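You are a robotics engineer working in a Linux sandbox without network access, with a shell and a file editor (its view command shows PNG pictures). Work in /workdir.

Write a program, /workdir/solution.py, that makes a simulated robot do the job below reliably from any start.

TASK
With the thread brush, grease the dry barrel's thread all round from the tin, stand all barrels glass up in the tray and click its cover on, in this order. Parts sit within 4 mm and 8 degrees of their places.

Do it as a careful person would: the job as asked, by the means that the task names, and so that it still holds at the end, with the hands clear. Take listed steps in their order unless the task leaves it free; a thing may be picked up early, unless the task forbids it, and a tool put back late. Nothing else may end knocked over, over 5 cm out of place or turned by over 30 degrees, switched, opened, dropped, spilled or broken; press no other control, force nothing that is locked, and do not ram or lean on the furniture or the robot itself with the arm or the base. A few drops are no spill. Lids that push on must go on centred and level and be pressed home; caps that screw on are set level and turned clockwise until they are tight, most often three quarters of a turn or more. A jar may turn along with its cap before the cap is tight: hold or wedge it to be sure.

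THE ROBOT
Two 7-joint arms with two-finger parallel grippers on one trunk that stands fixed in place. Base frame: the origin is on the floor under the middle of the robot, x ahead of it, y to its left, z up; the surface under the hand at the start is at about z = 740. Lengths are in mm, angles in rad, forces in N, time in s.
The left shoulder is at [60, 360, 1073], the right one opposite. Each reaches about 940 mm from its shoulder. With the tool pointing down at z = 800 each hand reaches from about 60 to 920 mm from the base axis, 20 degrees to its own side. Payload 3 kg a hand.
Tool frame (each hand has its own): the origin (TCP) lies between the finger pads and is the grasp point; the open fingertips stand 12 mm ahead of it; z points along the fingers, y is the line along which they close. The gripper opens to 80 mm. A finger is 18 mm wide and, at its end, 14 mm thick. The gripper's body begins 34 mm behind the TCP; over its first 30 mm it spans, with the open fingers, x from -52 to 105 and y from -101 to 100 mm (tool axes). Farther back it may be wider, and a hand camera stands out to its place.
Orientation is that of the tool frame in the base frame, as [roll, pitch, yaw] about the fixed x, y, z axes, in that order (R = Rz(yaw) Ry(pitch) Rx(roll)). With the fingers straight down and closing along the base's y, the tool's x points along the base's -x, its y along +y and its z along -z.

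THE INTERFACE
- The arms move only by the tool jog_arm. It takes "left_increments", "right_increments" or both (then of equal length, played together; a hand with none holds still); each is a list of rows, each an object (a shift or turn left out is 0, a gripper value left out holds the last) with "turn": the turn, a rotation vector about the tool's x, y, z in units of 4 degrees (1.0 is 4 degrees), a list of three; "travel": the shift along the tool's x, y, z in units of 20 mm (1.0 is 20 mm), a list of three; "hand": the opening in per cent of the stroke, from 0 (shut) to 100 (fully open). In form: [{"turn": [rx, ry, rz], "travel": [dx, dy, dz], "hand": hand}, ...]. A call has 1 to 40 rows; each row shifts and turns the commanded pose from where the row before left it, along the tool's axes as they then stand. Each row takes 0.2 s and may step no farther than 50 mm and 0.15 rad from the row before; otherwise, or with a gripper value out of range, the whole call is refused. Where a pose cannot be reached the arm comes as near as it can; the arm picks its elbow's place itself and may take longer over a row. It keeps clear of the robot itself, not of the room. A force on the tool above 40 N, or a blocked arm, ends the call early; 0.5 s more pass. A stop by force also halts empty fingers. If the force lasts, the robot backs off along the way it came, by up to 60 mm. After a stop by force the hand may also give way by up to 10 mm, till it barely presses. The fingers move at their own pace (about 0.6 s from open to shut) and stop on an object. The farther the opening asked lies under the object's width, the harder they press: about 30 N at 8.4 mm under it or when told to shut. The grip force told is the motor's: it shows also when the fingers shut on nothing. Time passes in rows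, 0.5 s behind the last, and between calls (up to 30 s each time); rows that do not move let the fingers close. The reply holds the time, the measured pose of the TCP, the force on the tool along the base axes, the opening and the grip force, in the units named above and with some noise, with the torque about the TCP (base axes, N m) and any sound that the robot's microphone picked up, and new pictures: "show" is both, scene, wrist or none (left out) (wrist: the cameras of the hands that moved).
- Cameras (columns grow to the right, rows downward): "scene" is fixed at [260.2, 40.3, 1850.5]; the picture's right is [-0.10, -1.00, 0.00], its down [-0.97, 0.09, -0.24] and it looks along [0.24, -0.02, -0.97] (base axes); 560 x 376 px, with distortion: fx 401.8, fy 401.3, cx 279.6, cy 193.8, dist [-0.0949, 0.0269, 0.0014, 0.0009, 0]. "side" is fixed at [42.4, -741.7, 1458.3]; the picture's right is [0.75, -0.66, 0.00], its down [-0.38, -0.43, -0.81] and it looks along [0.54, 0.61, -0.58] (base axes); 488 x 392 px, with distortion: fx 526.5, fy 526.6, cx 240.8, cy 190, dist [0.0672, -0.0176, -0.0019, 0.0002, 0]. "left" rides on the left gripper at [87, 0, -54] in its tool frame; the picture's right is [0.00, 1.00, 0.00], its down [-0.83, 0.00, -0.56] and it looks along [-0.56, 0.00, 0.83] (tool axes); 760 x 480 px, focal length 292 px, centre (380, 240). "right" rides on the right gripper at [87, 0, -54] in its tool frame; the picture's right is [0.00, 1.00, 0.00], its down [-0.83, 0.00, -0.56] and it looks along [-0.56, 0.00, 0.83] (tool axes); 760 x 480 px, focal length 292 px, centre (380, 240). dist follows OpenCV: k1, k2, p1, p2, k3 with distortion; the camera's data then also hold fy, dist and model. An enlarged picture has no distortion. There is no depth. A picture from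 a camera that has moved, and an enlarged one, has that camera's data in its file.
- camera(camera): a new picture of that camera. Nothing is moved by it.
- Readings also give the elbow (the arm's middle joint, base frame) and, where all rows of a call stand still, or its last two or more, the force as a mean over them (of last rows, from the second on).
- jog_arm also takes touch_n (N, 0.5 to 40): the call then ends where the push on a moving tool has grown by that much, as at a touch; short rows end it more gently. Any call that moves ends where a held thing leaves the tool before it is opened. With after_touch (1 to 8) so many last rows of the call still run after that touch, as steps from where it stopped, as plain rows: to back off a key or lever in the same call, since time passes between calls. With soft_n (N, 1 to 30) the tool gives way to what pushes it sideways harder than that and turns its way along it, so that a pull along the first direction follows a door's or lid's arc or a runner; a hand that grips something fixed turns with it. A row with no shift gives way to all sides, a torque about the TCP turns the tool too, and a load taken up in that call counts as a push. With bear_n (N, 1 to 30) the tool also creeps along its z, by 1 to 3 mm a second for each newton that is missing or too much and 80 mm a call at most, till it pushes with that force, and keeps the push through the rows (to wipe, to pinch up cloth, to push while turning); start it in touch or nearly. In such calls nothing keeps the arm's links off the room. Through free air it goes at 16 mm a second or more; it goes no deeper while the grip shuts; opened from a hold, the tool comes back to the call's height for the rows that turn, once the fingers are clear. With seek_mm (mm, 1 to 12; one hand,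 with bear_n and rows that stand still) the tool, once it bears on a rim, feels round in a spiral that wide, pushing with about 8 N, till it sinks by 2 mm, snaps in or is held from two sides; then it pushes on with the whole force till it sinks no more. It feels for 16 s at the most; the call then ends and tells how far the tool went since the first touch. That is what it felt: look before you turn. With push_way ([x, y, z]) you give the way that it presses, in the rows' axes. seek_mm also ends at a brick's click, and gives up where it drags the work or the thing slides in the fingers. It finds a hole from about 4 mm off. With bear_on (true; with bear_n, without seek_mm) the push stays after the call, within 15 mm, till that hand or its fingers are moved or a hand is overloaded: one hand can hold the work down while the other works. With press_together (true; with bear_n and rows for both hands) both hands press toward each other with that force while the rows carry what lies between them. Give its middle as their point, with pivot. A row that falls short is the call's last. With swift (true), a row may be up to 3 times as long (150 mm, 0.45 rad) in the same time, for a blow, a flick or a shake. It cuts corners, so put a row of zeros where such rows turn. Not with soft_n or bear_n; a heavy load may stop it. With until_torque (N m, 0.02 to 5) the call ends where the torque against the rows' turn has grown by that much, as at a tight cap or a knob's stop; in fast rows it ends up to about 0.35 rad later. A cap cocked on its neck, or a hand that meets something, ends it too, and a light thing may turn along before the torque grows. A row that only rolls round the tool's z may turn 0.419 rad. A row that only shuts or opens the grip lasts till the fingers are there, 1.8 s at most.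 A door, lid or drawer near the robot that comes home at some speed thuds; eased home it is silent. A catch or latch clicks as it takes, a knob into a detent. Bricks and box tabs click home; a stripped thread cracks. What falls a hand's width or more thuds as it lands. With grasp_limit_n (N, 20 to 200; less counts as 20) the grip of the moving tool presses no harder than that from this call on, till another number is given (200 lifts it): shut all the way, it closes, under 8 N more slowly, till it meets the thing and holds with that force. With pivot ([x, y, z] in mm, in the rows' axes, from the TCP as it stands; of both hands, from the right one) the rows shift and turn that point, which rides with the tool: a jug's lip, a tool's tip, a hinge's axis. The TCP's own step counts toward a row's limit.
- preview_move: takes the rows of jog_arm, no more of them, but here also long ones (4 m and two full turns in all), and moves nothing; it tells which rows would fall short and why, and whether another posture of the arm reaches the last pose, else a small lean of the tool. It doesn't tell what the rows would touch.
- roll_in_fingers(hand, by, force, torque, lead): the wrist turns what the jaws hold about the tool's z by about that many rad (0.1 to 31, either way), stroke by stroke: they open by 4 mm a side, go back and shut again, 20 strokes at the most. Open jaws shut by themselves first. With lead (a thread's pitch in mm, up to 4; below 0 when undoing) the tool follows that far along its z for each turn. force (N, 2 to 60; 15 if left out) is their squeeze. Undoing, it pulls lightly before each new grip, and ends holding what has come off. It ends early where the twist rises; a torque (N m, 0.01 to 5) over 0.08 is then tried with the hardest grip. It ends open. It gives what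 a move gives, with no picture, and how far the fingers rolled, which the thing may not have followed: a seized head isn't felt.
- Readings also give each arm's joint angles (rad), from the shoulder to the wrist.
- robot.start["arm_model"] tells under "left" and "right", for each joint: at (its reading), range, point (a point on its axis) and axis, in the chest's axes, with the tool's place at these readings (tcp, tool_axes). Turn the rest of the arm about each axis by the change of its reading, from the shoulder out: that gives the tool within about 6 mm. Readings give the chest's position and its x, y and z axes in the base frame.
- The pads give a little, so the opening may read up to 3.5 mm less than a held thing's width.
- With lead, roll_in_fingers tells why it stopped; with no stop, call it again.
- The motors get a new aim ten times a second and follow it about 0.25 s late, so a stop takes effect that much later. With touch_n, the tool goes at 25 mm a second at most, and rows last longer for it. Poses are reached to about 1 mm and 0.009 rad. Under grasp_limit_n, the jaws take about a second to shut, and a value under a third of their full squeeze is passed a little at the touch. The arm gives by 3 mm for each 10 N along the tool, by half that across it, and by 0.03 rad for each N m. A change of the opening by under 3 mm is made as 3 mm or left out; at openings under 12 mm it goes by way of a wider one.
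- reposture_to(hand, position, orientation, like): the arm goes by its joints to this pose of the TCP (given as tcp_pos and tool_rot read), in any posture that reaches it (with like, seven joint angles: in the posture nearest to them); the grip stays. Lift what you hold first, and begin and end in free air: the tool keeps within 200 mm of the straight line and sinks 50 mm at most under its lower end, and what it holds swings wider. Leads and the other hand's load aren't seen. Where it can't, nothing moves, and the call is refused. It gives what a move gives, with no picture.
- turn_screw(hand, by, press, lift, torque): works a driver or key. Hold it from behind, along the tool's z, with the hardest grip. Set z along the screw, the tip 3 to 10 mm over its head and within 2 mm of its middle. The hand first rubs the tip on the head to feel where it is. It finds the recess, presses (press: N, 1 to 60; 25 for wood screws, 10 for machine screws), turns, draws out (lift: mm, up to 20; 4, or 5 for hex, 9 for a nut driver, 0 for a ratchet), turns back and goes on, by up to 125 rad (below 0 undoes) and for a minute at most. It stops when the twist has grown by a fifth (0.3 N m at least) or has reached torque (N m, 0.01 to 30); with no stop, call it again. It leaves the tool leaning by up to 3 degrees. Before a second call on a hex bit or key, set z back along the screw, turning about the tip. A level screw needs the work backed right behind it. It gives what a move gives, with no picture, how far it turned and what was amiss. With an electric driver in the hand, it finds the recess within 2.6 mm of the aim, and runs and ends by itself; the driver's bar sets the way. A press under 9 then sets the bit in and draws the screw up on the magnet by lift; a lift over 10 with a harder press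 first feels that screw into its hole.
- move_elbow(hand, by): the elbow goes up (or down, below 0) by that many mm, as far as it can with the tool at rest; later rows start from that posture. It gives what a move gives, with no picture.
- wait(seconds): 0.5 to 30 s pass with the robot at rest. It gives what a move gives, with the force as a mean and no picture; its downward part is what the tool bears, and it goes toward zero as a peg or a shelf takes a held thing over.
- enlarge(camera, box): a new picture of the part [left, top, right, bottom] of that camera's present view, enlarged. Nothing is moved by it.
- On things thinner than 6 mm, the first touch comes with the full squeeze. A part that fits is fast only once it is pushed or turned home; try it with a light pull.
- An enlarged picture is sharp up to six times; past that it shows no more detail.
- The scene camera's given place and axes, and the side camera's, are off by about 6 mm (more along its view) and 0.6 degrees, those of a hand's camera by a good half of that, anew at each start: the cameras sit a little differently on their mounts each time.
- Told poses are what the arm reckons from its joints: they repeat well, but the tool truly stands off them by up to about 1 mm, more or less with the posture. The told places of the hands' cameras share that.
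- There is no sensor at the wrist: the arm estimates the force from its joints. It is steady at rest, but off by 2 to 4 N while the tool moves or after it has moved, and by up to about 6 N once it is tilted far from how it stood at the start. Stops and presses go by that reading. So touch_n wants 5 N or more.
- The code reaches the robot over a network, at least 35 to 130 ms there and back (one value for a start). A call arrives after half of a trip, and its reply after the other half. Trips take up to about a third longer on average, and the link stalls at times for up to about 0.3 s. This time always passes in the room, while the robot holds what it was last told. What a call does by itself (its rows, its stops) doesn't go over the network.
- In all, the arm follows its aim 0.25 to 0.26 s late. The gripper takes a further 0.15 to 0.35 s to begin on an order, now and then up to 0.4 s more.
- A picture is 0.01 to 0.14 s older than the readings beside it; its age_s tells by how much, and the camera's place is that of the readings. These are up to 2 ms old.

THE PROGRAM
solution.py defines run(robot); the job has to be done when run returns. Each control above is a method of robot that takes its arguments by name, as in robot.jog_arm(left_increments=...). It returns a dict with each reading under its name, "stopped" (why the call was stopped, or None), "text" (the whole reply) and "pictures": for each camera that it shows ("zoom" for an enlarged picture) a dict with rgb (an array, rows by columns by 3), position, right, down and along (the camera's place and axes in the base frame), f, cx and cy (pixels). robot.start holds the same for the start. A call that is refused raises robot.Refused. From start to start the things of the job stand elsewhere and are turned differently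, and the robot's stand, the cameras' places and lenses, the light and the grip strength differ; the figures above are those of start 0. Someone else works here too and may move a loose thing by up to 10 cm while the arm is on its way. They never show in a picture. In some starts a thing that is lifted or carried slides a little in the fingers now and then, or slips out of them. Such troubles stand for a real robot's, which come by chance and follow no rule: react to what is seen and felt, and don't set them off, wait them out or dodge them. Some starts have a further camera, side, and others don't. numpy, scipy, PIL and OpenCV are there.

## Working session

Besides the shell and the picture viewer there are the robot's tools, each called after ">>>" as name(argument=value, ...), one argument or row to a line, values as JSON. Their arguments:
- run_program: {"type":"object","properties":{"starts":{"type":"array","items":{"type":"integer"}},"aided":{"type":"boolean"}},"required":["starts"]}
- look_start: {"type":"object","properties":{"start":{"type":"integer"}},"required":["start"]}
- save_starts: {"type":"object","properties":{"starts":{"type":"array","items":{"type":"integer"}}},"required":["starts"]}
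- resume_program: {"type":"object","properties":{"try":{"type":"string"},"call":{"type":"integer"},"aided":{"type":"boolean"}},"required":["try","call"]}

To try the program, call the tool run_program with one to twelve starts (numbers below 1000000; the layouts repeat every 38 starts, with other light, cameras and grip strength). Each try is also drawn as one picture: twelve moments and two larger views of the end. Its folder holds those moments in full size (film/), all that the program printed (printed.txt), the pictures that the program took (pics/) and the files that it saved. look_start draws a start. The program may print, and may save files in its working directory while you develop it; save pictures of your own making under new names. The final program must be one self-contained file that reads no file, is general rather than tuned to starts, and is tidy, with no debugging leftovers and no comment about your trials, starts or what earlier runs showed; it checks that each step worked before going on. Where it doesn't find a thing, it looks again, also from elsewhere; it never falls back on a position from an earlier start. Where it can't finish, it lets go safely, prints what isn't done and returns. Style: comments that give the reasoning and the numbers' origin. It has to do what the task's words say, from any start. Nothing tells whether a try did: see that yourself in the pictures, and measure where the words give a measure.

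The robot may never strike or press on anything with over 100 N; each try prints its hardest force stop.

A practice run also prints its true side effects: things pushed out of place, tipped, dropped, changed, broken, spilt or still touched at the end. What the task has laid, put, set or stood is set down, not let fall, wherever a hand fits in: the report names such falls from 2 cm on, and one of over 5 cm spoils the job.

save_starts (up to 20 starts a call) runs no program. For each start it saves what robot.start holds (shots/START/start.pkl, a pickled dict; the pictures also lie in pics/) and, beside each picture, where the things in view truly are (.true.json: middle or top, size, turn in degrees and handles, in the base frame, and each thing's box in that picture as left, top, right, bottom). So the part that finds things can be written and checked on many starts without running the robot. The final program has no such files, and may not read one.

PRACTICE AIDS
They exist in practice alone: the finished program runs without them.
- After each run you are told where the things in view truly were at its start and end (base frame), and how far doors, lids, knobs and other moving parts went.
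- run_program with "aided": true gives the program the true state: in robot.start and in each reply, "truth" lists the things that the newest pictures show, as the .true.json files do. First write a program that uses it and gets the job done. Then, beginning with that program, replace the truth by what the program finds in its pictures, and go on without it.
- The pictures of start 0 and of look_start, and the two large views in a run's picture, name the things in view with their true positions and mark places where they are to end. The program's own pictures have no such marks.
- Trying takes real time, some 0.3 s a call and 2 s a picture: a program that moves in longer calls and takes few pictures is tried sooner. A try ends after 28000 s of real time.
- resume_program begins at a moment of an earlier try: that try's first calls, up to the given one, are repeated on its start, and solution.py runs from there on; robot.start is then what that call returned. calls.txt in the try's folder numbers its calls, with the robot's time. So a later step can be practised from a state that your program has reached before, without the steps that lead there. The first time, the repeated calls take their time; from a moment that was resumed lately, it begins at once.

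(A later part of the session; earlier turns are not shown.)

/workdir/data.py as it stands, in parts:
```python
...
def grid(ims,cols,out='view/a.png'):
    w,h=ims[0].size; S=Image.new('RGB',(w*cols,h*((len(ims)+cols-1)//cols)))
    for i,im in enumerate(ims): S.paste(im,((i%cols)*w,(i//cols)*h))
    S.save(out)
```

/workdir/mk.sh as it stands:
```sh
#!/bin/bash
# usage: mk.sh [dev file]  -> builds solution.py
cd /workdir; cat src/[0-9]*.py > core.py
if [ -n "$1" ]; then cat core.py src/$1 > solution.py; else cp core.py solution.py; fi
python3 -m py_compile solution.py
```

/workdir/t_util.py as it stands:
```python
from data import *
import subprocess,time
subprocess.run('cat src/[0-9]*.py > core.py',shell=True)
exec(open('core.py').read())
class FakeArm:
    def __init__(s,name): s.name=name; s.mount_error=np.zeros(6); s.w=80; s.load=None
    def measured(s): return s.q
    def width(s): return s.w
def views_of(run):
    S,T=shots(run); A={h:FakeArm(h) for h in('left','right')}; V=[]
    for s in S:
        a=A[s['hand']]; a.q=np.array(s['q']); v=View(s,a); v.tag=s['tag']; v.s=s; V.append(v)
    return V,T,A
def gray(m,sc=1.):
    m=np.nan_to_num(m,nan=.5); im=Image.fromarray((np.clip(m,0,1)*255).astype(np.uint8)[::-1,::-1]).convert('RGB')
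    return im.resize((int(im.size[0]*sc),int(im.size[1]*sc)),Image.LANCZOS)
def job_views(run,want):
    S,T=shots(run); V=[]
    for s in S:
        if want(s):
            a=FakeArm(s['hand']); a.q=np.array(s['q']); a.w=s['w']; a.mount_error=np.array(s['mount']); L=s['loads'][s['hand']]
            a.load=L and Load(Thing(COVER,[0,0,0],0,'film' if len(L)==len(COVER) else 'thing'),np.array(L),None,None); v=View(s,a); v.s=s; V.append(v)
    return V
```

```bash
cd /workdir && ./mk.sh dev_log.py && cat rep.py t17.py
```

```text
import sys,glob,re,os,json
import numpy as np
for d in sorted(glob.glob(f'runs/{sys.argv[1]}_*'),key=lambda d:int(d.split('start')[1])):
    if not os.path.exists(d+'/out.txt'): print(d,'no out'); continue
    L=open(d+'/out.txt').read().split('\n'); g=lambda k:[l.split(k)[1].strip() for l in L if l.strip().startswith(k)]
    print('==',d[5:],'cream',[round(float(x),2) for x in g('cream')],'coat',[round(float(x),2) for x in g('coat')],'tuft',min([float(x.split()[-1]) for x in g('tuft')] or [0]),'low',' '.join(x.split()[0].replace("*","*"+x.split()[-1]) for x in g("lower")))
    print('   ',[l.strip() for l in L if l.startswith(('   touch','   seek','   pressed'))],'inplace',min([float(x.split()[1]) for x in g('inplace')] or [0]),max([float(x.split()[2]) for x in g('inplace')] or [0]))
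    for l in L:
        if l.startswith('   held'):
            v=np.array(re.search(r'\[(.*)\]',l)[1].split(),float)
            if np.abs(v).max()>(3 if 'cover' not in l else 9): print(l[:90])
        elif l.startswith('  #'):
            if 'close_tray stopped' in l and 'as much' in l: pass
            elif 'as much as was asked' not in l or 'heard' in l or 'lower' not in l: print(re.sub(r'; the commanded pose[^\[]*| \(the readings[^)]*\)|the force on the tool ','',l)[:210])
        elif l.startswith('plan'):
            w=l.split()
            if w[5]!='0' or float(w[7])>5: print(l[:130])
        elif l and not l.startswith('   '): print(l[:200])
import glob,sys,json
from data import *
ims=[]
for r in sorted(glob.glob(f'runs/{sys.argv[1]}_*'),key=lambda d:int(d.split('start')[1])):
    fs=sorted(glob.glob(r+'/pics/*_zoom.png'),key=lambda f:int(f.split('/')[-1].split('_')[0]))
    sets=[fs[-5:]] if len(sys.argv)<3 else [fs[:5]] if r.split('start')[1] in sys.argv[2:] else []
    for S in sets:
        if len(S)<5: print(r,'only',len(S)); continue
        im=Image.fromarray(np.hstack([np.array(Image.open(f).convert('RGB').crop((260,60,500,330)).rotate(180).resize((120,135),Image.LANCZOS)) for f in S]))
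        from PIL import ImageDraw; ImageDraw.Draw(im).text((2,2),r.split('start')[1],fill=(255,255,0)); ims.append(im)
grid(ims,2,'view/a.png' if len(sys.argv)<3 else 'view/b.png')
```

>>> run_program(
  starts=[113],
  aided=true,
)

```text
start 113: the program ran to its end; ended at 593 s after 303 calls; force stops 0; side effects: none; picture: runs/062_start113/film.png
truly, at the start (base frame, mm): thread brush middle [420.0, -45.0, 774.0], turned 90.0 degrees; dry barrel middle [377.0, -109.0, 770.0], turned -41.0 degrees; small blister tray middle [590.0, 5.0, 763.0], turned -90.0 degrees; finished barrel middle [468.0, 83.0, 770.0], turned 92.0 degrees; finished barrel middle [388.0, 183.0, 770.0], turned 136.0 degrees; finished barrel middle [482.0, -12.0, 770.0], turned -125.0 degrees; finished barrel middle [473.0, 131.0, 770.0], turned 40.0 degrees; finished barrel middle [612.0, -142.0, 770.0], turned 52.0 degrees; finished barrel middle [613.0, 326.0, 770.0], turned -123.0 degrees; finished barrel middle [443.0, 306.0, 770.0], turned 11.0 degrees; small clear cover middle [673.0, -341.0, 762.0], turned 123.0 degrees; lot hole plate middle [575.0, 215.0, 754.0], turned -94.0 degrees; grease tin middle [496.0, -140.0, 762.0], turned -86.0 degrees; tray leaflet middle [887.0, 7.0, 873.0], turned -92.0 degrees
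truly, at the end (base frame, mm): thread brush middle [421.0, -44.0, 774.0], turned 90.0 degrees; finished barrel middle [613.0, -65.0, 774.0], turned -21.0 degrees; small blister tray middle [590.0, 3.0, 763.0], turned -90.0 degrees; finished barrel middle [613.0, 71.0, 774.0], turned 83.0 degrees; finished barrel middle [613.0, 26.0, 774.0], turned 112.0 degrees; finished barrel middle [568.0, 26.0, 774.0], turned -95.0 degrees; finished barrel middle [569.0, -20.0, 774.0], turned -13.0 degrees; finished barrel middle [569.0, -64.0, 774.0], turned 46.0 degrees; finished barrel middle [568.0, 71.0, 774.0], turned -134.0 degrees; dry barrel middle [614.0, -21.0, 774.0], turned -95.0 degrees; small clear cover middle [590.0, 3.0, 790.0], turned -90.0 degrees; lot hole plate middle [575.0, 215.0, 754.0], turned -94.0 degrees; grease tin middle [496.0, -140.0, 762.0], turned -86.0 degrees
```

```bash
cd /workdir && python3 rep.py 062; python3 t17.py 062
```

```text
== 062_start113 cream [0.57, 0.82, 0.87, 0.85, 0.83] coat [0.8] tuft 0.51 low -0.7 0.5 -0.2 -0.1 0.2 -0.5 -0.2 0.0 0.1
    ['touch -0.2 [-0.   0.4  0.6]', 'pressed True [ 0.6  0.7 -0.4] [ 1.4 -0.3  1.8]'] inplace 1.0 0.8
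   held 293 small cle [ 2.1 -0.1 -9.6] tilt 0
The job is done.
```

View /workdir/runs/062_start113/film.png

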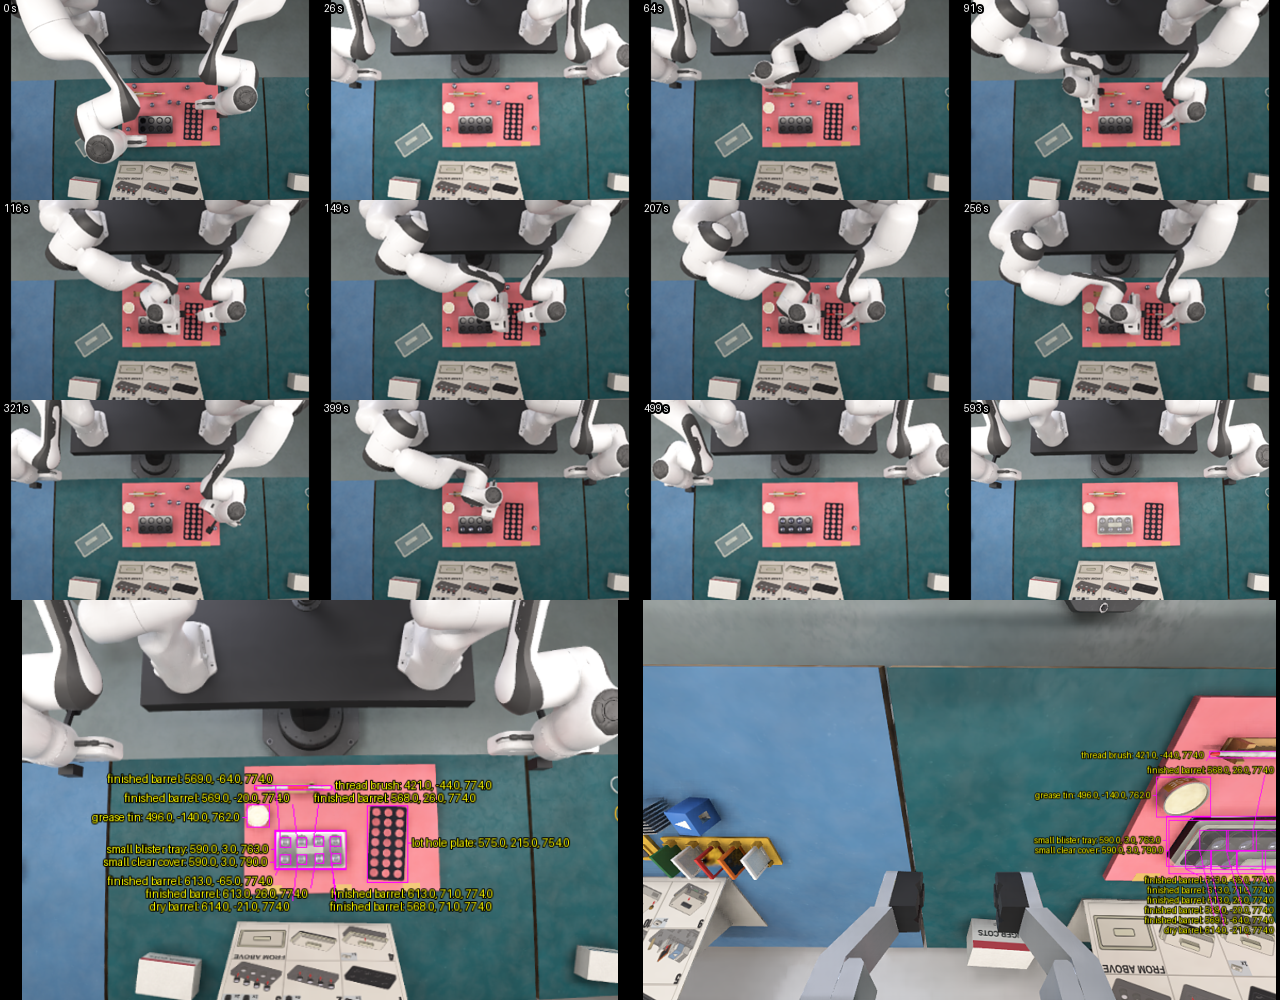

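View /workdir/view/a.png

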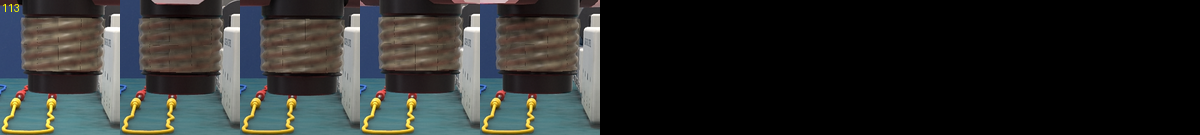

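```bash
cd /workdir && grep -v "^$" runs/062_start113/out.txt | head -60; cat t4.py; ls runs/062_start113/pics | grep zoom
```

```text
   tuft [-1.2  3.9 -1.5  1.  -0.8] 0.6
plan 23 t 43 grease 0 left 0.1 [376.2, -109.6, 787.0, -0.2, 0.0] [540.0, 308.0, 860.0, 0.0, 0.0]
   tuft [-2.   0.5  0.4] 0.74
   held 40 dry barre [-0.5  0.6  0.2] tilt 0
   held 42 dry barre [-0.8  0.2  1. ] tilt 1
   tuft [-0.7 -0.9  0.7  0.5] 0.73
   slide 1.0
   cream 0.5695572429233127
   held 44 thread br [ 0.3 -0.2  1.1] tilt 22
   held 52 dry barre [-0.7  0.1  0.3] tilt 1
   held 54 dry barre [-0.1  0.1  0.1] tilt 0
   tuft [-0.5 -0.4 -0.4  0.6] 0.71
   slide 0.8999999999999986
   cream 0.8193622430165608
   margin 60 0.6 [ 198.  319. 1366.] [ 308. -250. 1255.]
   contact -1 11.0 3.2 0.3
   contact -1 11.8 3.2 0.0
   held 68 thread br [0.1 0.3 1. ] tilt 21
   held 74 dry barre [-0.8 -0.3  0.8] tilt 0
   held 76 dry barre [-0.2 -0.   0.4] tilt 0
   tuft [ 0.4 -0.8 -0.1 -0. ] 0.51
   slide 1.3999999999999986
   cream 0.8723540306091309
   margin 60 0.6 [ 198.  320. 1367.] [ 321. -267. 1246.]
   contact 1 11.3 3.2 0.3
   contact 1 10.0 3.1 -0.7
   held 91 thread br [-0.6 -0.6  0.4] tilt 20
   held 97 dry barre [-0.4  0.1  0.5] tilt 0
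   held 99 dry barre [-0.4  0.2 -0. ] tilt 0
   tuft [-0.   0.7 -0.1 -0.8] 0.58
   slide 1.5
   cream 0.8542331059773762
   margin 60 -3.0 [ 202.  354. 1367.] [ 337. -288. 1231.]
   contact -1 11.8 3.4 0.8
   contact -1 11.7 2.8 -0.3
   held 113 thread br [-1.  -0.  -1.2] tilt 18
   held 119 dry barre [-0.9 -0.2  0.7] tilt 0
   held 121 dry barre [-1.1  0.4  0.1] tilt 0
   tuft [ 0.2  0.  -0.1  1. ] 0.62
   slide 1.7000000000000028
   cream 0.8294422361585829
   margin 60 0.6 [ 198.  319. 1366.] [ 355. -315. 1206.]
   contact 1 9.8 3.3 0.3
   contact 1 11.0 2.7 -0.6
   lower -0.7 [-1.6 -0.5  0.9]
   tuft [-0.1  0.8  0.2] 0.73
   coat 0.8026460689856081
plan 156 t 321 grease 0 left 0.4 [376.1, -109.4, 787.0, -0.2, 0.0] [612.3, -19.1, 791.0, -1.1, 0.0]
   held 158 dry barre [-0.4  0.2  0.4] tilt 0
   inplace thing 1.0 0.3
   lower 0.5 [-0.7 -0.2  4.6]
plan 166 t 342 seat_next 0 right 0.5 [388.0, 182.5, 787.0, 1.6, 0.0] [612.3, 26.1, 791.0, 1.2, 0.0]
   held 174 finished  [-0.7 -0.4 -0.4] tilt 1
   inplace thing 1.0 0.5
   lower -0.2 [ 0.4 -1.1  2.7]
plan 180 t 366 seat_next 0 right 0.5 [443.2, 305.1, 787.0, 1.6, 0.0] [612.0, -63.8, 791.0, 1.0, 0.0]
   held 188 finished  [ 0.1 -0.2  0.4] tilt 0
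   inplace thing 1.0 0.4
   lower -0.1 [-0.6 -2.   2.5]
plan 194 t 390 seat_next 0 right 0.5 [468.4, 82.1, 787.0, 1.4, 0.0] [612.6, 71.2, 791.0, 1.2, 0.0]
from t_util import *
import sys
ims=[]
for run in sorted(sum([glob.glob(f'runs/{p}_*') for p in sys.argv[1:]],[])):
  V=job_views(run,lambda s:s['tag'].endswith('coat_is_whole'))
  for k in range(len(V)//5):
    W=V[len(V)%5+5*k:][:5]; foot=np.array(W[0].s['qs']['left'][:3])-35*UP
    for v in W: g=cv2.GaussianBlur(v.s['rgb'][...,1].astype(float),(0,0),.7)+1; v.maps['gb']=g*(1-v.maps['cream']); v.maps['g']=g
    def patches(kind,shift):
        return np.array([[[mean(v.sample(kind,side_points(v,foot+shift,UP,row+np.arange(0,5,.25),a+np.linspace(-.15,.15,7))[0]),0,0.) for a in(-.48,-.16,.16,.48)] for row in(6.5,13.5)] for v in W])
    lift=max(range(-4,4),key=lambda l:patches('gb',l*UP).mean()); B=patches('gb',lift*UP); G=patches('g',lift*UP)
    R=B/np.median(B,axis=(1,2),keepdims=True); R2=R/np.median(R,0); Q=B/G
    print(run[5:],'lift',lift,'B',np.median(B,axis=(1,2)).round(),'relview',R.min().round(2),'relpos',R2.min().round(2),'rows',np.median(R,axis=(0,2)),'ratio',Q.min().round(3),np.median(Q).round(3),(Q.min()/np.median(Q)).round(2))
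    ims.append(Image.fromarray(np.hstack([np.clip(cv2.GaussianBlur(np.nan_to_num(v.sample('gb',side_points(v,foot,UP,np.arange(25,0,-.5),np.linspace(-.9,.9,40))[0])).reshape(50,40),(0,0),1)/np.median(B)*150,0,255) for v in W]).astype(np.uint8)).resize((400,100)).convert('RGB'))
grid(ims,3)
176_zoom.json
176_zoom.png
178_zoom.json
178_zoom.png
180_zoom.json
180_zoom.png
182_zoom.json
182_zoom.png
184_zoom.json
184_zoom.png
```

>>> run_program(
  starts=[1003,1034,112,103],
  aided=true,
)

```text
start 1003: the program ran to its end; ended at 580 s after 308 calls; force stops 0; side effects: none; picture: runs/063_start1003/film.png
truly, at the start (base frame, mm): thread brush middle [620.0, -95.0, 774.0], turned 90.0 degrees; dry barrel middle [711.0, 62.0, 770.0], turned 47.0 degrees; small blister tray middle [766.0, -50.0, 763.0], turned 18.0 degrees; finished barrel middle [559.0, -127.0, 770.0], turned -31.0 degrees; finished barrel middle [812.0, 72.0, 770.0], turned 42.0 degrees; finished barrel middle [901.0, 55.0, 770.0], turned 85.0 degrees; finished barrel middle [620.0, 186.0, 770.0], turned 120.0 degrees; finished barrel middle [775.0, 272.0, 770.0], turned 111.0 degrees; finished barrel middle [869.0, 274.0, 770.0], turned -131.0 degrees; finished barrel middle [718.0, 271.0, 770.0], turned -166.0 degrees; small clear cover middle [721.0, -438.0, 762.0], turned 54.0 degrees; lot hole plate middle [775.0, 165.0, 754.0], turned -94.0 degrees; grease tin middle [691.0, -185.0, 762.0], turned -94.0 degrees
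truly, at the end (base frame, mm): thread brush middle [621.0, -95.0, 774.0], turned 90.0 degrees; finished barrel middle [822.0, -8.0, 774.0], turned 148.0 degrees; small blister tray middle [766.0, -52.0, 763.0], turned 18.0 degrees; finished barrel middle [839.0, -52.0, 774.0], turned -108.0 degrees; finished barrel middle [795.0, -66.0, 774.0], turned 70.0 degrees; finished barrel middle [709.0, -92.0, 774.0], turned 25.0 degrees; finished barrel middle [752.0, -79.0, 774.0], turned 101.0 degrees; finished barrel middle [695.0, -50.0, 774.0], turned -136.0 degrees; finished barrel middle [782.0, -22.0, 774.0], turned 62.0 degrees; dry barrel middle [738.0, -37.0, 774.0], turned 40.0 degrees; small clear cover middle [766.0, -52.0, 790.0], turned 18.0 degrees

start 1034: the program ran to its end; ended at 607 s after 302 calls; force stops 0; side effects: none; picture: runs/063_start1034/film.png
truly, at the start (base frame, mm): thread brush middle [470.0, -45.0, 774.0], turned 90.0 degrees; dry barrel middle [662.0, 128.0, 770.0], turned -121.0 degrees; small blister tray middle [658.0, -3.0, 763.0], turned 84.0 degrees; finished barrel middle [516.0, -6.0, 770.0], turned 148.0 degrees; finished barrel middle [563.0, 101.0, 770.0], turned -108.0 degrees; finished barrel middle [651.0, 276.0, 770.0], turned 105.0 degrees; finished barrel middle [570.0, 305.0, 770.0], turned 146.0 degrees; finished barrel middle [466.0, 144.0, 770.0], turned 90.0 degrees; finished barrel middle [647.0, 324.0, 770.0], turned -147.0 degrees; finished barrel middle [463.0, 208.0, 770.0], turned -128.0 degrees; small clear cover middle [647.0, -329.0, 762.0], turned -172.0 degrees; grease tin middle [547.0, -72.0, 762.0], turned -95.0 degrees; lot hole plate middle [625.0, 215.0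, 754.0], turned -94.0 degrees
truly, at the end (base frame, mm): thread brush middle [471.0, -44.0, 774.0], turned 90.0 degrees; finished barrel middle [643.0, 67.0, 774.0], turned -147.0 degrees; small blister tray middle [659.0, -3.0, 763.0], turned 85.0 degrees; finished barrel middle [676.0, -72.0, 774.0], turned 124.0 degrees; finished barrel middle [639.0, 21.0, 774.0], turned -154.0 degrees; finished barrel middle [631.0, -69.0, 774.0], turned 90.0 degrees; finished barrel middle [634.0, -23.0, 774.0], turned 133.0 degrees; finished barrel middle [688.0, 62.0, 774.0], turned 76.0 degrees; finished barrel middle [680.0, -29.0, 774.0], turned -154.0 degrees; dry barrel middle [685.0, 17.0, 774.0], turned -114.0 degrees; small clear cover middle [659.0, -3.0, 790.0], turned -95.0 degrees; lot hole plate middle [625.0, 215.0, 754.0], turned -94.0 degrees

start 112: the program ran to its end; ended at 1289 s after 616 calls; force stops 0; side effects: none; picture: runs/063_start112/film.png
truly, at the start (base frame, mm): thread brush middle [420.0, -95.0, 774.0], turned 90.0 degrees; dry barrel middle [472.0, -45.0, 770.0], turned 160.0 degrees; small blister tray middle [566.0, -9.0, 763.0], turned -94.0 degrees; finished barrel middle [374.0, -132.0, 770.0], turned -6.0 degrees; finished barrel middle [457.0, 39.0, 770.0], turned -43.0 degrees; finished barrel middle [673.0, 60.0, 770.0], turned 27.0 degrees; finished barrel middle [681.0, 263.0, 770.0], turned 65.0 degrees; finished barrel middle [386.0, 58.0, 770.0], turned -17.0 degrees; finished barrel middle [432.0, 142.0, 770.0], turned 113.0 degrees; finished barrel middle [676.0, -134.0, 770.0], turned 14.0 degrees; small clear cover middle [586.0, -430.0, 762.0], turned 130.0 degrees; grease tin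 middle [483.0, -187.0, 762.0], turned -108.0 degrees; lot hole plate middle [575.0, 165.0, 754.0], turned -94.0 degrees; tray leaflet middle [848.0, 44.0, 873.0], turned -91.0 degrees
truly, at the end (base frame, mm): thread brush middle [421.0, -95.0, 774.0], turned 90.0 degrees; finished barrel middle [587.0, -78.0, 774.0], turned 92.0 degrees; small blister tray middle [568.0, -9.0, 763.0], turned -93.0 degrees; finished barrel middle [589.0, -33.0, 774.0], turned -37.0 degrees; finished barrel middle [547.0, 15.0, 774.0], turned -88.0 degrees; finished barrel middle [545.0, -31.0, 774.0], turned 30.0 degrees; finished barrel middle [542.0, -75.0, 774.0], turned 82.0 degrees; finished barrel middle [594.0, 58.0, 774.0], turned -30.0 degrees; finished barrel middle [548.0, 60.0, 774.0], turned 5.0 degrees; dry barrel middle [591.0, 12.0, 774.0], turned 169.0 degrees; small clear cover middle [568.0, -9.0, 790.0], turned -93.0 degrees; grease tin middle [483.0, -187.0, 762.0], turned -108.0 degrees

start 103: the program ran to its end; ended at 1920 s after 932 calls; force stops 0; side effects: none; picture: runs/063_start103/film.png
truly, at the start (base frame, mm): thread brush middle [470.0, -145.0, 774.0], turned 90.0 degrees; dry barrel middle [699.0, -243.0, 770.0], turned 14.0 degrees; small blister tray middle [642.0, -114.0, 763.0], turned -90.0 degrees; finished barrel middle [541.0, -138.0, 770.0], turned -19.0 degrees; finished barrel middle [446.0, 78.0, 770.0], turned -152.0 degrees; finished barrel middle [539.0, -48.0, 770.0], turned 135.0 degrees; finished barrel middle [726.0, -116.0, 770.0], turned 158.0 degrees; finished barrel middle [580.0, 219.0, 770.0], turned -72.0 degrees; finished barrel middle [489.0, 133.0, 770.0], turned -3.0 degrees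; finished barrel middle [746.0, -16.0, 770.0], turned -59.0 degrees; small clear cover middle [651.0, -437.0, 762.0], turned -143.0 degrees; lot hole plate middle [625.0, 115.0, 754.0], turned -94.0 degrees; grease tin middle [530.0, -240.0, 762.0], turned -95.0 degrees; tray leaflet middle [908.0, -7.0, 873.0], turned -99.0 degrees
truly, at the end (base frame, mm): thread brush middle [471.0, -145.0, 774.0], turned 90.0 degrees; finished barrel middle [666.0, -182.0, 774.0], turned -13.0 degrees; small blister tray middle [643.0, -114.0, 763.0], turned -90.0 degrees; finished barrel middle [665.0, -91.0, 774.0], turned -170.0 degrees; finished barrel middle [620.0, -47.0, 774.0], turned 177.0 degrees; finished barrel middle [620.0, -138.0, 774.0], turned -170.0 degrees; finished barrel middle [622.0, -90.0, 774.0], turned -101.0 degrees; finished barrel middle [666.0, -136.0, 774.0], turned -24.0 degrees; finished barrel middle [620.0, -184.0, 774.0], turned -38.0 degrees; dry barrel middle [666.0, -48.0, 774.0], turned 37.0 degrees; small clear cover middle [643.0, -114.0, 790.0], turned -90.0 degrees; grease tin middle [530.0, -240.0, 762.0], turned -95.0 degrees
```

```bash
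cd /workdir; python3 rep.py 063; python3 t17.py 063
```

```text
== 063_start103 cream [0.58, 0.8, 0.8, 0.8, 0.82, 0.81, 0.81, 0.82, 0.82, 0.82, 0.8, 0.82, 0.8, 0.81, 0.8, 0.81, 0.82, 0.81, 0.81, 0.8] coat [-0.09, -0.25, 0.89] tuft 0.68 low -0.2 -0.4 -1.3 0.5 -0.9 -0.3 -0.1 -0.2 2.0 -0.5 -0.5 0.2 -0.4 -0.1 0.5 -0.8 1.2 0.1 0.1
    ['touch -0.6 [0.8 0.  0.1]', 'pressed True [ 1.3 -0.2 -0.9] [0.2 0.6 4.2]'] inplace 1.0 1.1
  # 64 grease>load_brush>measure_brush>roll_to stopped in row 8 (left hand): the held thing left the tool[]
Starting over from a fresh look: the left arm did not get there (stopped in row 8 (left hand): the held thing left the tool; the commanded pose is now the measured one)
   held 115 thread br [ 1.7 -0.4  3.9] tilt 27
   held 139 thread br [ 1.5 -0.1  4.2] tilt 27
   held 161 thread br [ 2.3 -0.1  3.9] tilt 28
Starting over from a fresh look: the brush has turned in the fingers
  # 238 grease>stroke>stroke>roll_to stopped in row 3 (left hand): the held thing left the tool[]
Starting over from a fresh look: the left arm did not get there (stopped in row 3 (left hand): the held thing left the tool; the commanded pose is now the measured one)
Starting over from a fresh look: the thread is not greased all round
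Starting over from a fresh look: the thread is not greased all round
  # 626 grease>load_brush>measure_brush>roll_to stopped in row 11 (left hand): the held thing left the tool[]
Starting over from a fresh look: the left arm did not get there (stopped in row 11 (left hand): the held thing left the tool; the commanded pose is now the measured one)
  # 742 grease>coat_is_whole>roll_to stopped in row 5 (left hand): the held thing left the tool[]
Starting over from a fresh look: the left arm did not get there (stopped in row 5 (left hand): the held thing left the tool; the commanded pose is now the measured one)
   held 924 small cle [ 0.1 -0.8 -9.8] tilt 1
The job is done.
== 063_start112 cream [0.56, 0.8, 0.81, 0.8, 0.8, 0.8, 0.8, 0.79, 0.8] coat [0.81] tuft 0.64 low -0.7 -0.8 -0.7 0.2 0.4 -0.7 2.0 0.2 -0.6 -0.4 -0.9 2.0 0.3
    ['touch 1.2 [0.1 0.4 1.2]', 'pressed True [ 0.6  0.5 -0. ] [ 1.9 -0.2  2.5]'] inplace 1.0 1.7
  # 56 grease>stroke>stroke>roll_to stopped in row 9 (left hand): the held thing left the tool[]
Starting over from a fresh look: the left arm did not get there (stopped in row 9 (left hand): the held thing left the tool; the commanded pose is now the measured one)
  # 94 grease>travel stopped in row 9 (left hand): the held thing left the tool[]
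Starting over from a fresh look: the left arm did not get there (stopped in row 9 (left hand): the held thing left the tool; the commanded pose is now the measured one)
Starting over from a fresh look: a barrel is not where it was
  # 177 grease>stroke>stroke>roll_to stopped in row 9 (left hand): the held thing left the tool[]
Starting over from a fresh look: the left arm did not get there (stopped in row 9 (left hand): the held thing left the tool; the commanded pose is now the measured one)
  # 214 grease>travel stopped in row 7 (left hand): the held thing left the tool[]
Starting over from a fresh look: the left arm did not get there (stopped in row 7 (left hand): the held thing left the tool; the commanded pose is now the measured one)
  # 365 grease>coat_is_whole>roll_to stopped in row 5 (left hand): the held thing left the tool[]
Starting over from a fresh look: the left arm did not get there (stopped in row 5 (left hand): the held thing left the tool; the commanded pose is now the measured one)
  # 524 seat_next>deliver>travel stopped in row 6 (left hand): the held thing left the tool[]
Starting over from a fresh look: the left arm did not get there (stopped in row 6 (left hand): the held thing left the tool; the commanded pose is now the measured one)
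plan 547 t 1122 seat_next 0 left 7.7 [703.7, 211.1, 789.8, -1.0, 0.8] [426.0, 116.0, 768.3, -2.4, -0.8]
   held 607 small cle [ 1.   0.2 -9.1] tilt 0
  # 609 close_tray>lay_cover_on stopped in row 11 (right hand): changed by as much as was asked[]
The job is done.
== 063_start1003 cream [0.58, 0.81, 0.82, 0.81, 0.81] coat [0.9] tuft 0.59 low -0.7 3.5 0.1 0.6 -0.2 -0.1 0.1 0.6 -0.1
    ['touch -0.3 [ 0.6 -0.3  0.4]', 'pressed True [ 0.6 -0.3 -0.7] [-0.1  1.8  3.5]'] inplace 1.0 2.3
   held 47 thread br [ 0.9 -0.3  3.7] tilt 28
   held 81 dry barre [-0.  -0.4  3.5] tilt 0
   held 83 dry barre [0.5 0.4 3.9] tilt 1
   held 108 dry barre [-0.   0.5  4. ] tilt 0
   held 110 dry barre [-0.  -0.4  3.9] tilt 0
   held 131 dry barre [-0.4 -0.6  4.2] tilt 0
   held 168 dry barre [-0.   0.2  3.4] tilt 0
   held 300 small cle [-0.5 -0.2 -9.6] tilt 0
The job is done.
== 063_start1034 cream [0.58, 0.8, 0.8, 0.81, 0.8] coat [0.9] tuft 0.67 low 0.5 0.7 0.2 1.8 1.1 0.0 -0.4 -0.5 0.1
    ['touch -0.3 [0.1 0.7 0.5]', 'pressed True [ 1.2  1.2 -0.6] [-1.5  0.8  3. ]'] inplace 1.0 1.1
   held 294 small cle [ 1.5 -0.6 -9.6] tilt 1
The job is done.
```

```bash
cd /workdir && grep -v "^$" runs/063_start103/out.txt | cut -c1-150 | sed -n 1,215p | grep -v "tuft\|margin"; python3 - <<'E'
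import glob
from PIL import Image
import numpy as np
from data import grid
fs=sorted(glob.glob('runs/063_start103/pics/*_zoom.png'),key=lambda f:int(f.split('/')[-1].split('_')[0]))
print(fs)
ims=[Image.open(f).convert('RGB').rotate(180).resize((240,190)) for f in fs]
grid(ims,5,'view/b.png')
E
```

```text
plan 23 t 43 grease 0 right 3.1 [699.3, -244.0, 787.0, 1.2, 0.0] [550.0, 40.0, 787.0, 1.2, 0.0]
   lower -0.2 [-1.   0.9  3.8]
plan 37 t 93 grease 0 left 0.1 [550.0, 40.0, 787.0, -1.1, 0.0] [490.0, 184.0, 860.0, 0.0, 0.0]
   held 53 dry barre [-0.5 -0.  -0.3] tilt 0
   held 55 dry barre [-0.7  0.1 -0.1] tilt 0
   slide 0.3999999999999986
   cream 0.5783749421437582
   held 57 thread br [-0.1  0.   2.2] tilt 23
   held 63 dry barre [-0.5 -0.4  0. ] tilt 0
  # 64 grease>load_brush>measure_brush>roll_to stopped in row 8 (left hand): the held thing left the tool; the commanded pose is now the measured one 
Starting over from a fresh look: the left arm did not get there (stopped in row 8 (left hand): the held thing left the tool; the commanded pose is now
   lower -0.4 [-0.8  0.4  3.2]
plan 94 t 203 grease 0 left 0.6 [490.9, 183.8, 787.0, -0.9, 0.0] [444.0, 156.0, 860.0, 0.0, 0.0]
   held 111 dry barre [ 0.2  0.2 -1. ] tilt 0
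   held 113 dry barre [ 0.1  0.1 -1. ] tilt 0
   slide -0.7000000000000028
   cream 0.7969232135348849
   held 115 thread br [ 1.7 -0.4  3.9] tilt 27
   held 121 dry barre [ 0.1  0.2 -1.1] tilt 0
   held 123 dry barre [ 0.6  0.4 -0.3] tilt 0
   slide -0.3999999999999986
   cream 0.7995487584008111
   contact -1 9.0 2.3 0.0
   contact -1 9.0 3.2 -0.2
   held 139 thread br [ 1.5 -0.1  4.2] tilt 27
   held 145 dry barre [-0.   0.5 -0.6] tilt 1
   held 147 dry barre [-0.1 -0.2 -0.7] tilt 1
   slide -0.29999999999999716
   cream 0.8006147278679742
   contact 1 11.0 2.8 0.1
   contact 1 11.5 3.4 0.3
   held 161 thread br [ 2.3 -0.1  3.9] tilt 28
   held 167 dry barre [ 2.1 -0.6  0.9] tilt 2
   held 169 dry barre [ 1.7  0.  -0.1] tilt 2
Starting over from a fresh look: the brush has turned in the fingers
   lower -1.3 [-0.9 -1.1  0.6]
   lower 0.5 [-2.   1.4  7.8]
plan 206 t 440 grease 0 left 0.7 [490.2, 185.3, 787.0, -0.9, 0.0] [444.0, 156.0, 860.0, 0.0, 0.0]
   held 224 dry barre [ 0.  -0.1 -0.4] tilt 0
   held 226 dry barre [ 0.1  0.1 -1.1] tilt 0
   slide -0.7999999999999972
   cream 0.8177504539489746
   held 228 thread br [-0.2  0.1 -0.1] tilt 22
   held 234 dry barre [-0.  -0.1 -0.1] tilt 0
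   held 236 dry barre [ 1.  -0.  -0.8] tilt 0
   slide -0.6000000000000014
   cream 0.8115523126390245
  # 238 grease>stroke>stroke>roll_to stopped in row 3 (left hand): the held thing left the tool; the commanded pose is now the measured one []
Starting over from a fresh look: the left arm did not get there (stopped in row 3 (left hand): the held thing left the tool; the commanded pose is now
   lower -0.9 [0.5 0.6 0.5]
plan 271 t 576 grease 0 left 1.2 [443.2, 155.9, 787.0, -1.0, 0.0] [490.0, 182.0, 860.0, 0.0, 0.0]
   held 288 dry barre [0.5 0.  0.2] tilt 0
   held 290 dry barre [-0.1  0.3  0. ] tilt 0
   slide 0.10000000000000142
   cream 0.8084313074747721
   held 292 thread br [-1.1 -0.1  0.4] tilt 22
   held 299 dry barre [-0.   0.1 -0.1] tilt 0
   held 301 dry barre [-0.1  0.1 -0.1] tilt 0
   slide -0.29999999999999716
   cream 0.8171565797593858
   contact -1 11.8 3.7 -0.6
   contact -1 9.0 3.3 1.6
   held 316 thread br [-0.9 -0.6  0.1] tilt 22
   held 322 dry barre [ 0.6 -0.4 -0.1] tilt 0
   held 324 dry barre [-0.3  0.3  0.2] tilt 1
   slide -0.3999999999999986
   cream 0.8164569007025825
   contact 1 9.7 3.0 -1.0
   contact 1 11.0 2.8 0.1
   lower -0.3 [-1.3 -1.8  1.9]
   coat -0.08902685330391182
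Starting over from a fresh look: the thread is not greased all round
  # 360 clear_hands>put_back>lower>lower stopped in row 10 (left hand): the force on the tool changed by as much as was asked; the commanded pose now 
   lower -0.1 [-1.2  1.2  3.1]
plan 386 t 816 grease 0 left 1.2 [443.1, 156.4, 787.0, -1.0, 0.0] [490.0, 184.0, 860.0, 0.0, 0.0]
   held 405 dry barre [ 0.8  0.5 -0.4] tilt 0
   held 407 dry barre [ 0.1 -0.4 -0.3] tilt 0
   slide 0.10000000000000142
   cream 0.8164480527242025
   held 409 thread br [-0.5 -0.6  0.3] tilt 22
   held 415 dry barre [ 1.   0.1 -0.3] tilt 0
   held 417 dry barre [ 1.   0.2 -0.8] tilt 0
   slide 0.10000000000000142
   cream 0.799471378326416
   contact -1 11.0 3.3 -1.1
   contact -1 11.5 3.2 -0.7
   held 431 thread br [ 0.4 -0.2  2.7] tilt 25
   held 437 dry barre [ 0.3  0.5 -0. ] tilt 0
   held 439 dry barre [0.8 0.2 2.5] tilt 0
   slide 2.6000000000000014
   cream 0.8161971039242215
   contact 1 9.8 3.1 -0.0
   contact 1 11.0 2.9 -0.3
   held 454 thread br [ 0.6 -0.8  0.4] tilt 22
   held 462 dry barre [ 1.  -0.1  1.7] tilt 0
   held 464 dry barre [0.9 0.5 1.7] tilt 0
   slide 2.5
   cream 0.7972884972890217
   contact -1 10.0 3.7 0.2
   contact -1 11.2 2.9 0.1
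   held 479 thread br [-0.1 -0.1 -0.4] tilt 21
   held 485 dry barre [1.1 0.3 1.9] tilt 0
   held 487 dry barre [ 1.3 -0.3  2.1] tilt 0
   slide 2.700000000000003
   cream 0.8122378455268012
   contact 1 11.0 3.2 1.9
   contact 1 11.7 3.2 0.4
  # 502 grease>lay_brush_down>put_back>lower>lower stopped in row 10 (right hand): the force on the tool changed by as much as was asked; the commande
   lower -0.2 [ 0.2 -0.8 -0.1]
   coat -0.24977516767615454
Starting over from a fresh look: the thread is not greased all round
  # 524 clear_hands>put_back>lower>lower stopped in row 10 (left hand): the force on the tool changed by as much as was asked; the commanded pose now 
   lower 2.0 [-0.3  1.2  1.8]
plan 551 t 1151 grease 0 left 1.2 [443.4, 157.8, 787.0, -1.0, 0.0] [490.0, 182.0, 860.0, 0.0, 0.0]
   held 567 dry barre [0.5 0.2 0.1] tilt 0
   held 569 dry barre [0.4 0.5 0.2] tilt 0
   slide 0.5
   cream 0.8024570677015517
   held 571 thread br [-0.3  0.2  0.6] tilt 23
   held 579 dry barre [ 0.2  0.3 -0. ] tilt 0
   held 581 dry barre [ 1.2 -0.3 -0.3] tilt 0
   slide 0.0
   cream 0.8129812346564399
   contact -1 11.0 3.0 0.2
   contact -1 11.7 3.0 0.2
   held 595 thread br [-0.2 -0.2  1. ] tilt 22
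   held 602 dry barre [ 0.5  0.  -0.5] tilt 0
   held 604 dry barre [ 0.6 -0.4  0. ] tilt 0
   slide 0.3999999999999986
   cream 0.8163286050160725
   contact 1 11.0 3.1 -0.2
   contact 1 11.2 3.4 0.8
   held 618 thread br [-0.4 -0.5  0.6] tilt 22
   held 625 dry barre [ 0.6 -0.8 -0.2] tilt 0
  # 626 grease>load_brush>measure_brush>roll_to stopped in row 11 (left hand): the held thing left the tool; the commanded pose is now the measured on
Starting over from a fresh look: the left arm did not get there (stopped in row 11 (left hand): the held thing left the tool; the commanded pose is no
   lower -0.5 [-0.2 -1.   2.7]
plan 659 t 1380 grease 0 left 0.6 [493.3, 182.1, 787.0, -0.9, 0.0] [488.0, 88.0, 860.0, 0.0, 0.0]
   held 678 dry barre [ 1.6 -0.5  0.2] tilt 0
   held 680 dry barre [0.7 0.6 0.5] tilt 0
   slide 1.5
   cream 0.813659323586358
   held 682 thread br [-0.3  0.2 -0.9] tilt 22
   held 690 dry barre [1.  0.6 0.4] tilt 0
   held 692 dry barre [1.2 0.  0.4] tilt 0
   slide 1.2999999999999972
   cream 0.8081615500979953
   contact -1 9.8 3.3 -0.5
   contact -1 13.0 2.8 -0.1
   held 706 thread br [-0.1 -0.2 -0.8] tilt 22
   held 714 dry barre [1.4 0.2 0.1] tilt 0
   held 716 dry barre [ 0.6 -0.1  0.3] tilt 0
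   slide 1.7999999999999972
   cream 0.7990255885654025
   contact 1 9.8 3.1 0.9
   contact 1 11.5 2.9 1.3
   lower -0.5 [-0.1 -0.3  1.3]
  # 742 grease>coat_is_whole>roll_to stopped in row 5 (left hand): the held thing left the tool; the commanded pose is now the measured one []
Starting over from a fresh look: the left arm did not get there (stopped in row 5 (left hand): the held thing left the tool; the commanded pose is now
plan 771 t 1610 grease 0 left 0.4 [487.0, 89.0, 787.0, -2.3, 0.0] [490.0, 182.0, 860.0, 0.0, 0.0]
   coat 0.8881757983411543
plan 792 t 1666 grease 0 left 0.4 [486.8, 89.0, 787.0, -2.3, 0.0] [664.0, -46.3, 791.0, -1.1, 0.0]
   held 794 dry barre [-0.  -0.3  0.4] tilt 0
['runs/063_start103/pics/393_zoom.png', 'runs/063_start103/pics/395_zoom.png', 'runs/063_start103/pics/397_zoom.png', 'runs/063_start103/pics/399_zoom.png', 'runs/063_start103/pics/401_zoom.png', 'runs/063_start103/pics/561_zoom.png', 'runs/063_start103/pics/563_zoom.png', 'runs/063_start103/pics/565_zoom.png', 'runs/063_start103/pics/568_zoom.png', 'runs/063_start103/pics/570_zoom.png', 'runs/063_start103/pics/798_zoom.png', 'runs/063_start103/pics/800_zoom.png', 'runs/063_start103/pics/841_zoom.png', 'runs/063_start103/pics/844_zoom.png', 'runs/063_start103/pics/846_zoom.png', 'runs/063_start103/pics/848_zoom.png', 'runs/063_start103/pics/850_zoom.png']
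```

View /workdir/view/b.png

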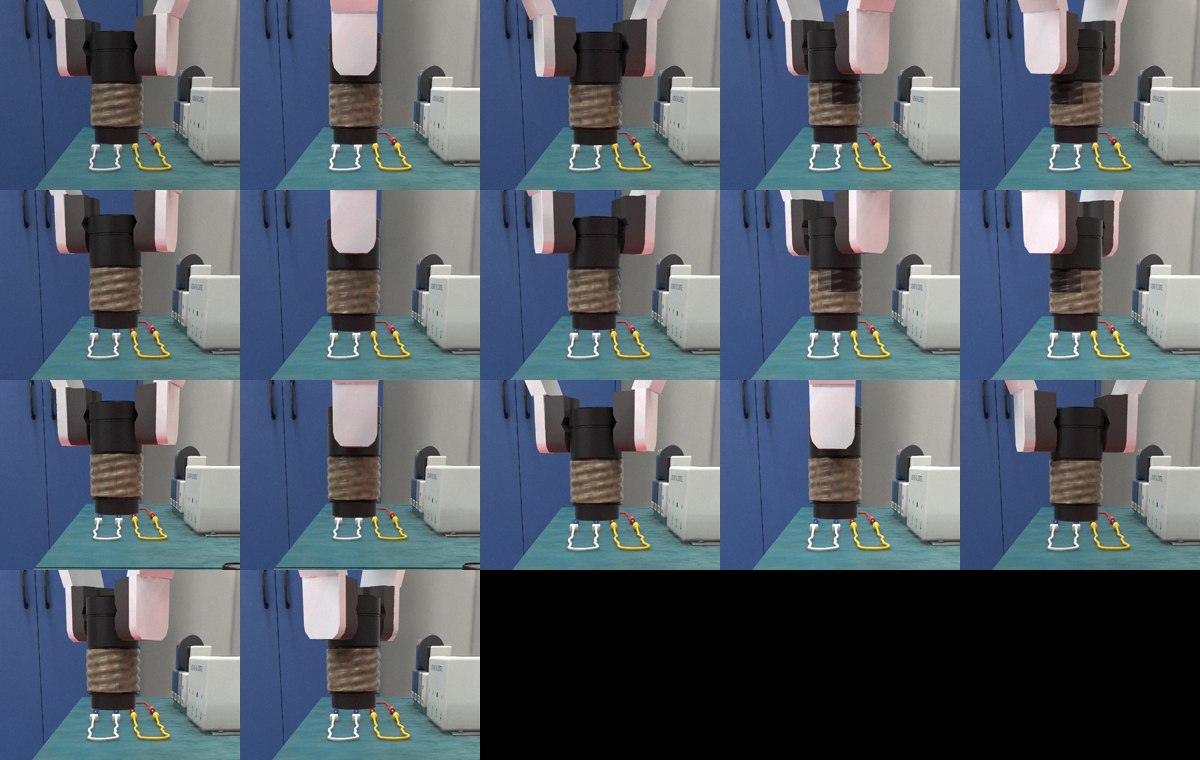

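```bash
cd /workdir && cat src/dev_g.py src/dev_e.py src/dev_s2.py; grep -H "   coat" runs/04[5-9]*/out.txt runs/05*/out.txt runs/06*/out.txt | awk '{printf "%s %.2f\n",$1,$3}' | sed 's#runs/##; s#/out.txt:##' | awk '{a[$1]=a[$1]" "$2} END{for(k in a) print k,a[k]}' | sort; sed -n 480,505p runs/063_start103/calls.txt | cut -c1-120; grep "^4[89][0-9] \|^50[0-3] " runs/063_start103/drift.txt
```

```text
def stroke(self, side, height):
    side=-side
    def beside(gap, past): return self.brush_pose(self.foot + [side * gap, past, height], 0.14)
    self.right.move(beside(24, -30), beside(24, 5), rest=3)
    f0=np.array(self.right.reply['left_wrist_force'])
    self.right.move(beside(13.5, 5), step=4, rest=3)
    print('   contact',side,height,(np.array(self.right.reply['left_wrist_force'])-f0).round(1))
    for roll in self.nearer_first(ROLL)[::-1]: self.roll_to(roll, turn=0.11)
    self.right.move(rest=3); f0=np.array(self.right.reply['left_wrist_force'])
    self.right.move(beside(24, 5), rest=3)
    print('   leaving',(f0-np.array(self.right.reply['left_wrist_force'])).round(1))
    self.right.move(beside(24, -30), rest=0)
Job.stroke=stroke
def work(self):
    self.grease(); self.cover_is_on=True
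Job.work=work

def run(robot):
    job = Job(robot)
    L, R = job.arms
    def show(tag):
        r = robot.wait(seconds=0.5)
        for a in job.arms:
            a.reply = r
            print(tag, a.name, a.measured().round(2), 'elbow', a.reading('elbow'), 'joints', a.reading('joint angles'))
    show('start')
    L.q[3] = 0.6; R.q[3] = 1.57
    goal = pose((502, 20, 828), np.pi / 2, 0.43)
    def prev():
        print(robot.preview_move(right_increments=R.rows(path_through([R.q, at_height(R.q, 857), pose((502, -50, 828), np.pi / 2, 0.43), goal], 40, 0.14)))['text'][:400])
    prev()
    for a in job.arms:
        r = robot.move_elbow(hand=a.name, by=150); print(r['text'][:200]); show('up ' + a.name); prev()
    for a in job.arms:
        r = robot.move_elbow(hand=a.name, by=150); print(r['text'][:200]); show('up ' + a.name); prev()
    for a in job.arms:
        r = robot.move_elbow(hand=a.name, by=-60); print(r['text'][:200]); show('down ' + a.name); prev()

_coat=Job.coat_is_whole
def coat(self):
    _coat(self); raise SystemExit
Job.coat_is_whole=coat
_run2=run
def run(robot):
    try: _run2(robot)
    except SystemExit: pass
045_start78  0.91
046_start100  0.93
046_start79  0.88
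046_start83  -0.04 0.86
046_start84  0.90
046_start86  0.85
046_start87  -0.42 0.89
046_start88  0.86
046_start89  0.89
046_start94  0.89
046_start95  -0.21 0.82
046_start97  0.89
046_start99  0.77 0.79
049_start101  0.87
051_start101  0.82
052_start102  0.85
052_start104  0.91
052_start106  0.91
052_start107  0.83
052_start108  -0.29 0.88
052_start109  0.84
052_start110  0.56 0.89
062_start113  0.80
063_start1003  0.90
063_start103  -0.09 -0.25 0.89
063_start1034  0.90
063_start112  0.81
480 1019.2 s jog_arm
481 1021.0 s jog_arm
482 1022.1 s jog_arm
483 1025.3 s jog_arm
484 1026.2 s jog_arm
485 1026.3 s camera
486 1029.2 s jog_arm
487 1029.3 s camera
488 1029.9 s preview_move
489 1030.8 s jog_arm
490 1034.0 s jog_arm
491 1035.4 s jog_arm
492 1037.0 s jog_arm
493 1038.4 s jog_arm
494 1045.7 s jog_arm
495 1047.3 s jog_arm
496 1048.9 s jog_arm
497 1050.3 s jog_arm
498 1057.6 s jog_arm
499 1058.6 s jog_arm
500 1061.0 s jog_arm
501 1064.0 s jog_arm
502 1066.7 s jog_arm
503 1068.5 s jog_arm
504 1070.0 s jog_arm
505 1072.4 s jog_arm
480 r dip [0.3 0.3 1. ] [-0. -6. -4.] [1.4 1.3 2.4] 7.6
481 r dip [ 0.1 -0.8  0.1] [-0.  2. -2.] [0.2 1.9 2.7] 7.6
482 r dip [0.3 0.5 0.1] [-0.  1. -2.] [0.5 1.3 0.2] 7.6
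483 r travel [ 0.4  0.6 -0.6] [-7.  1.  6.] [ 0.9 -0.8 -1.7] 7.6
484 l roll_to [-0.1  0.1 -0.1] [-4. -0. -2.] [0.2 0.  0.4] 22.7
486 l roll_to [-0.1  0.   0.1] [ 2. -0.  1.] [-1.8  1.   0.6] 22.7
489 l roll_to [-0.3 -0.2  0. ] [ 1. -2.  0.] [-1.9  0.9  0.2] 22.7
490 r stroke [ 0.6 -1.   0.2] [-0. -1. -4.] [-0.3 -1.2 -1.2] 7.5
491 r stroke [-0.2  0.   0.3] [-0. -1. -4.] [-0.7 -1.6 -0.9] 7.5
492 r stroke [0.6 0.  0.3] [-9.  0. -4.] [ 2.4 -1.3 -0.2] 7.6
493 r stroke [0.9 0.  0.4] [-7. -1. -2.] [ 4.  -0.5 -0.5] 7.6
494 l roll_to [-1.   0.1 -0.2] [-1. 11.  0.] [-3.6  1.1  0.9] 22.7
495 r stroke [-1.2  0.4 -0.5] [ 9. -1. -4.] [-2.8  0.  -0.4] 7.6
496 r stroke [ 1.2 -0.5 -0.3] [-5. -1. -4.] [ 2.4 -0.1 -1.4] 7.6
497 r stroke [ 0.8 -0.4  0.2] [-9.  2.  6.] [ 2.5  0.3 -0.9] 7.7
498 l roll_to [-1.  -0.3 -0.4] [ 2. -5.  0.] [-4.9 -0.2  1.6] 22.7
499 r stroke [-1.8  1.1 -0.2] [10.  4.  6.] [ 0.   0.8 -1.5] 7.6
500 r travel [ 0.8 -0.1 -0.1] [ 8. -5.  2.] [0.6 0.2 0. ] 7.6
501 r lower [ 1.1 -0.1  0.2] [-1. -3.  2.] [-0.5 -0.4 -0.7] 7.6
502 r lower [0.6 0.3 1.3] [-1.  9.  0.] [ 0.2 -0.8 -0.1] 7.5
503 r release [0. 0. 0.] [0. 0. 0.] [ 0.3 -0.5 -0.4] 17.5
```

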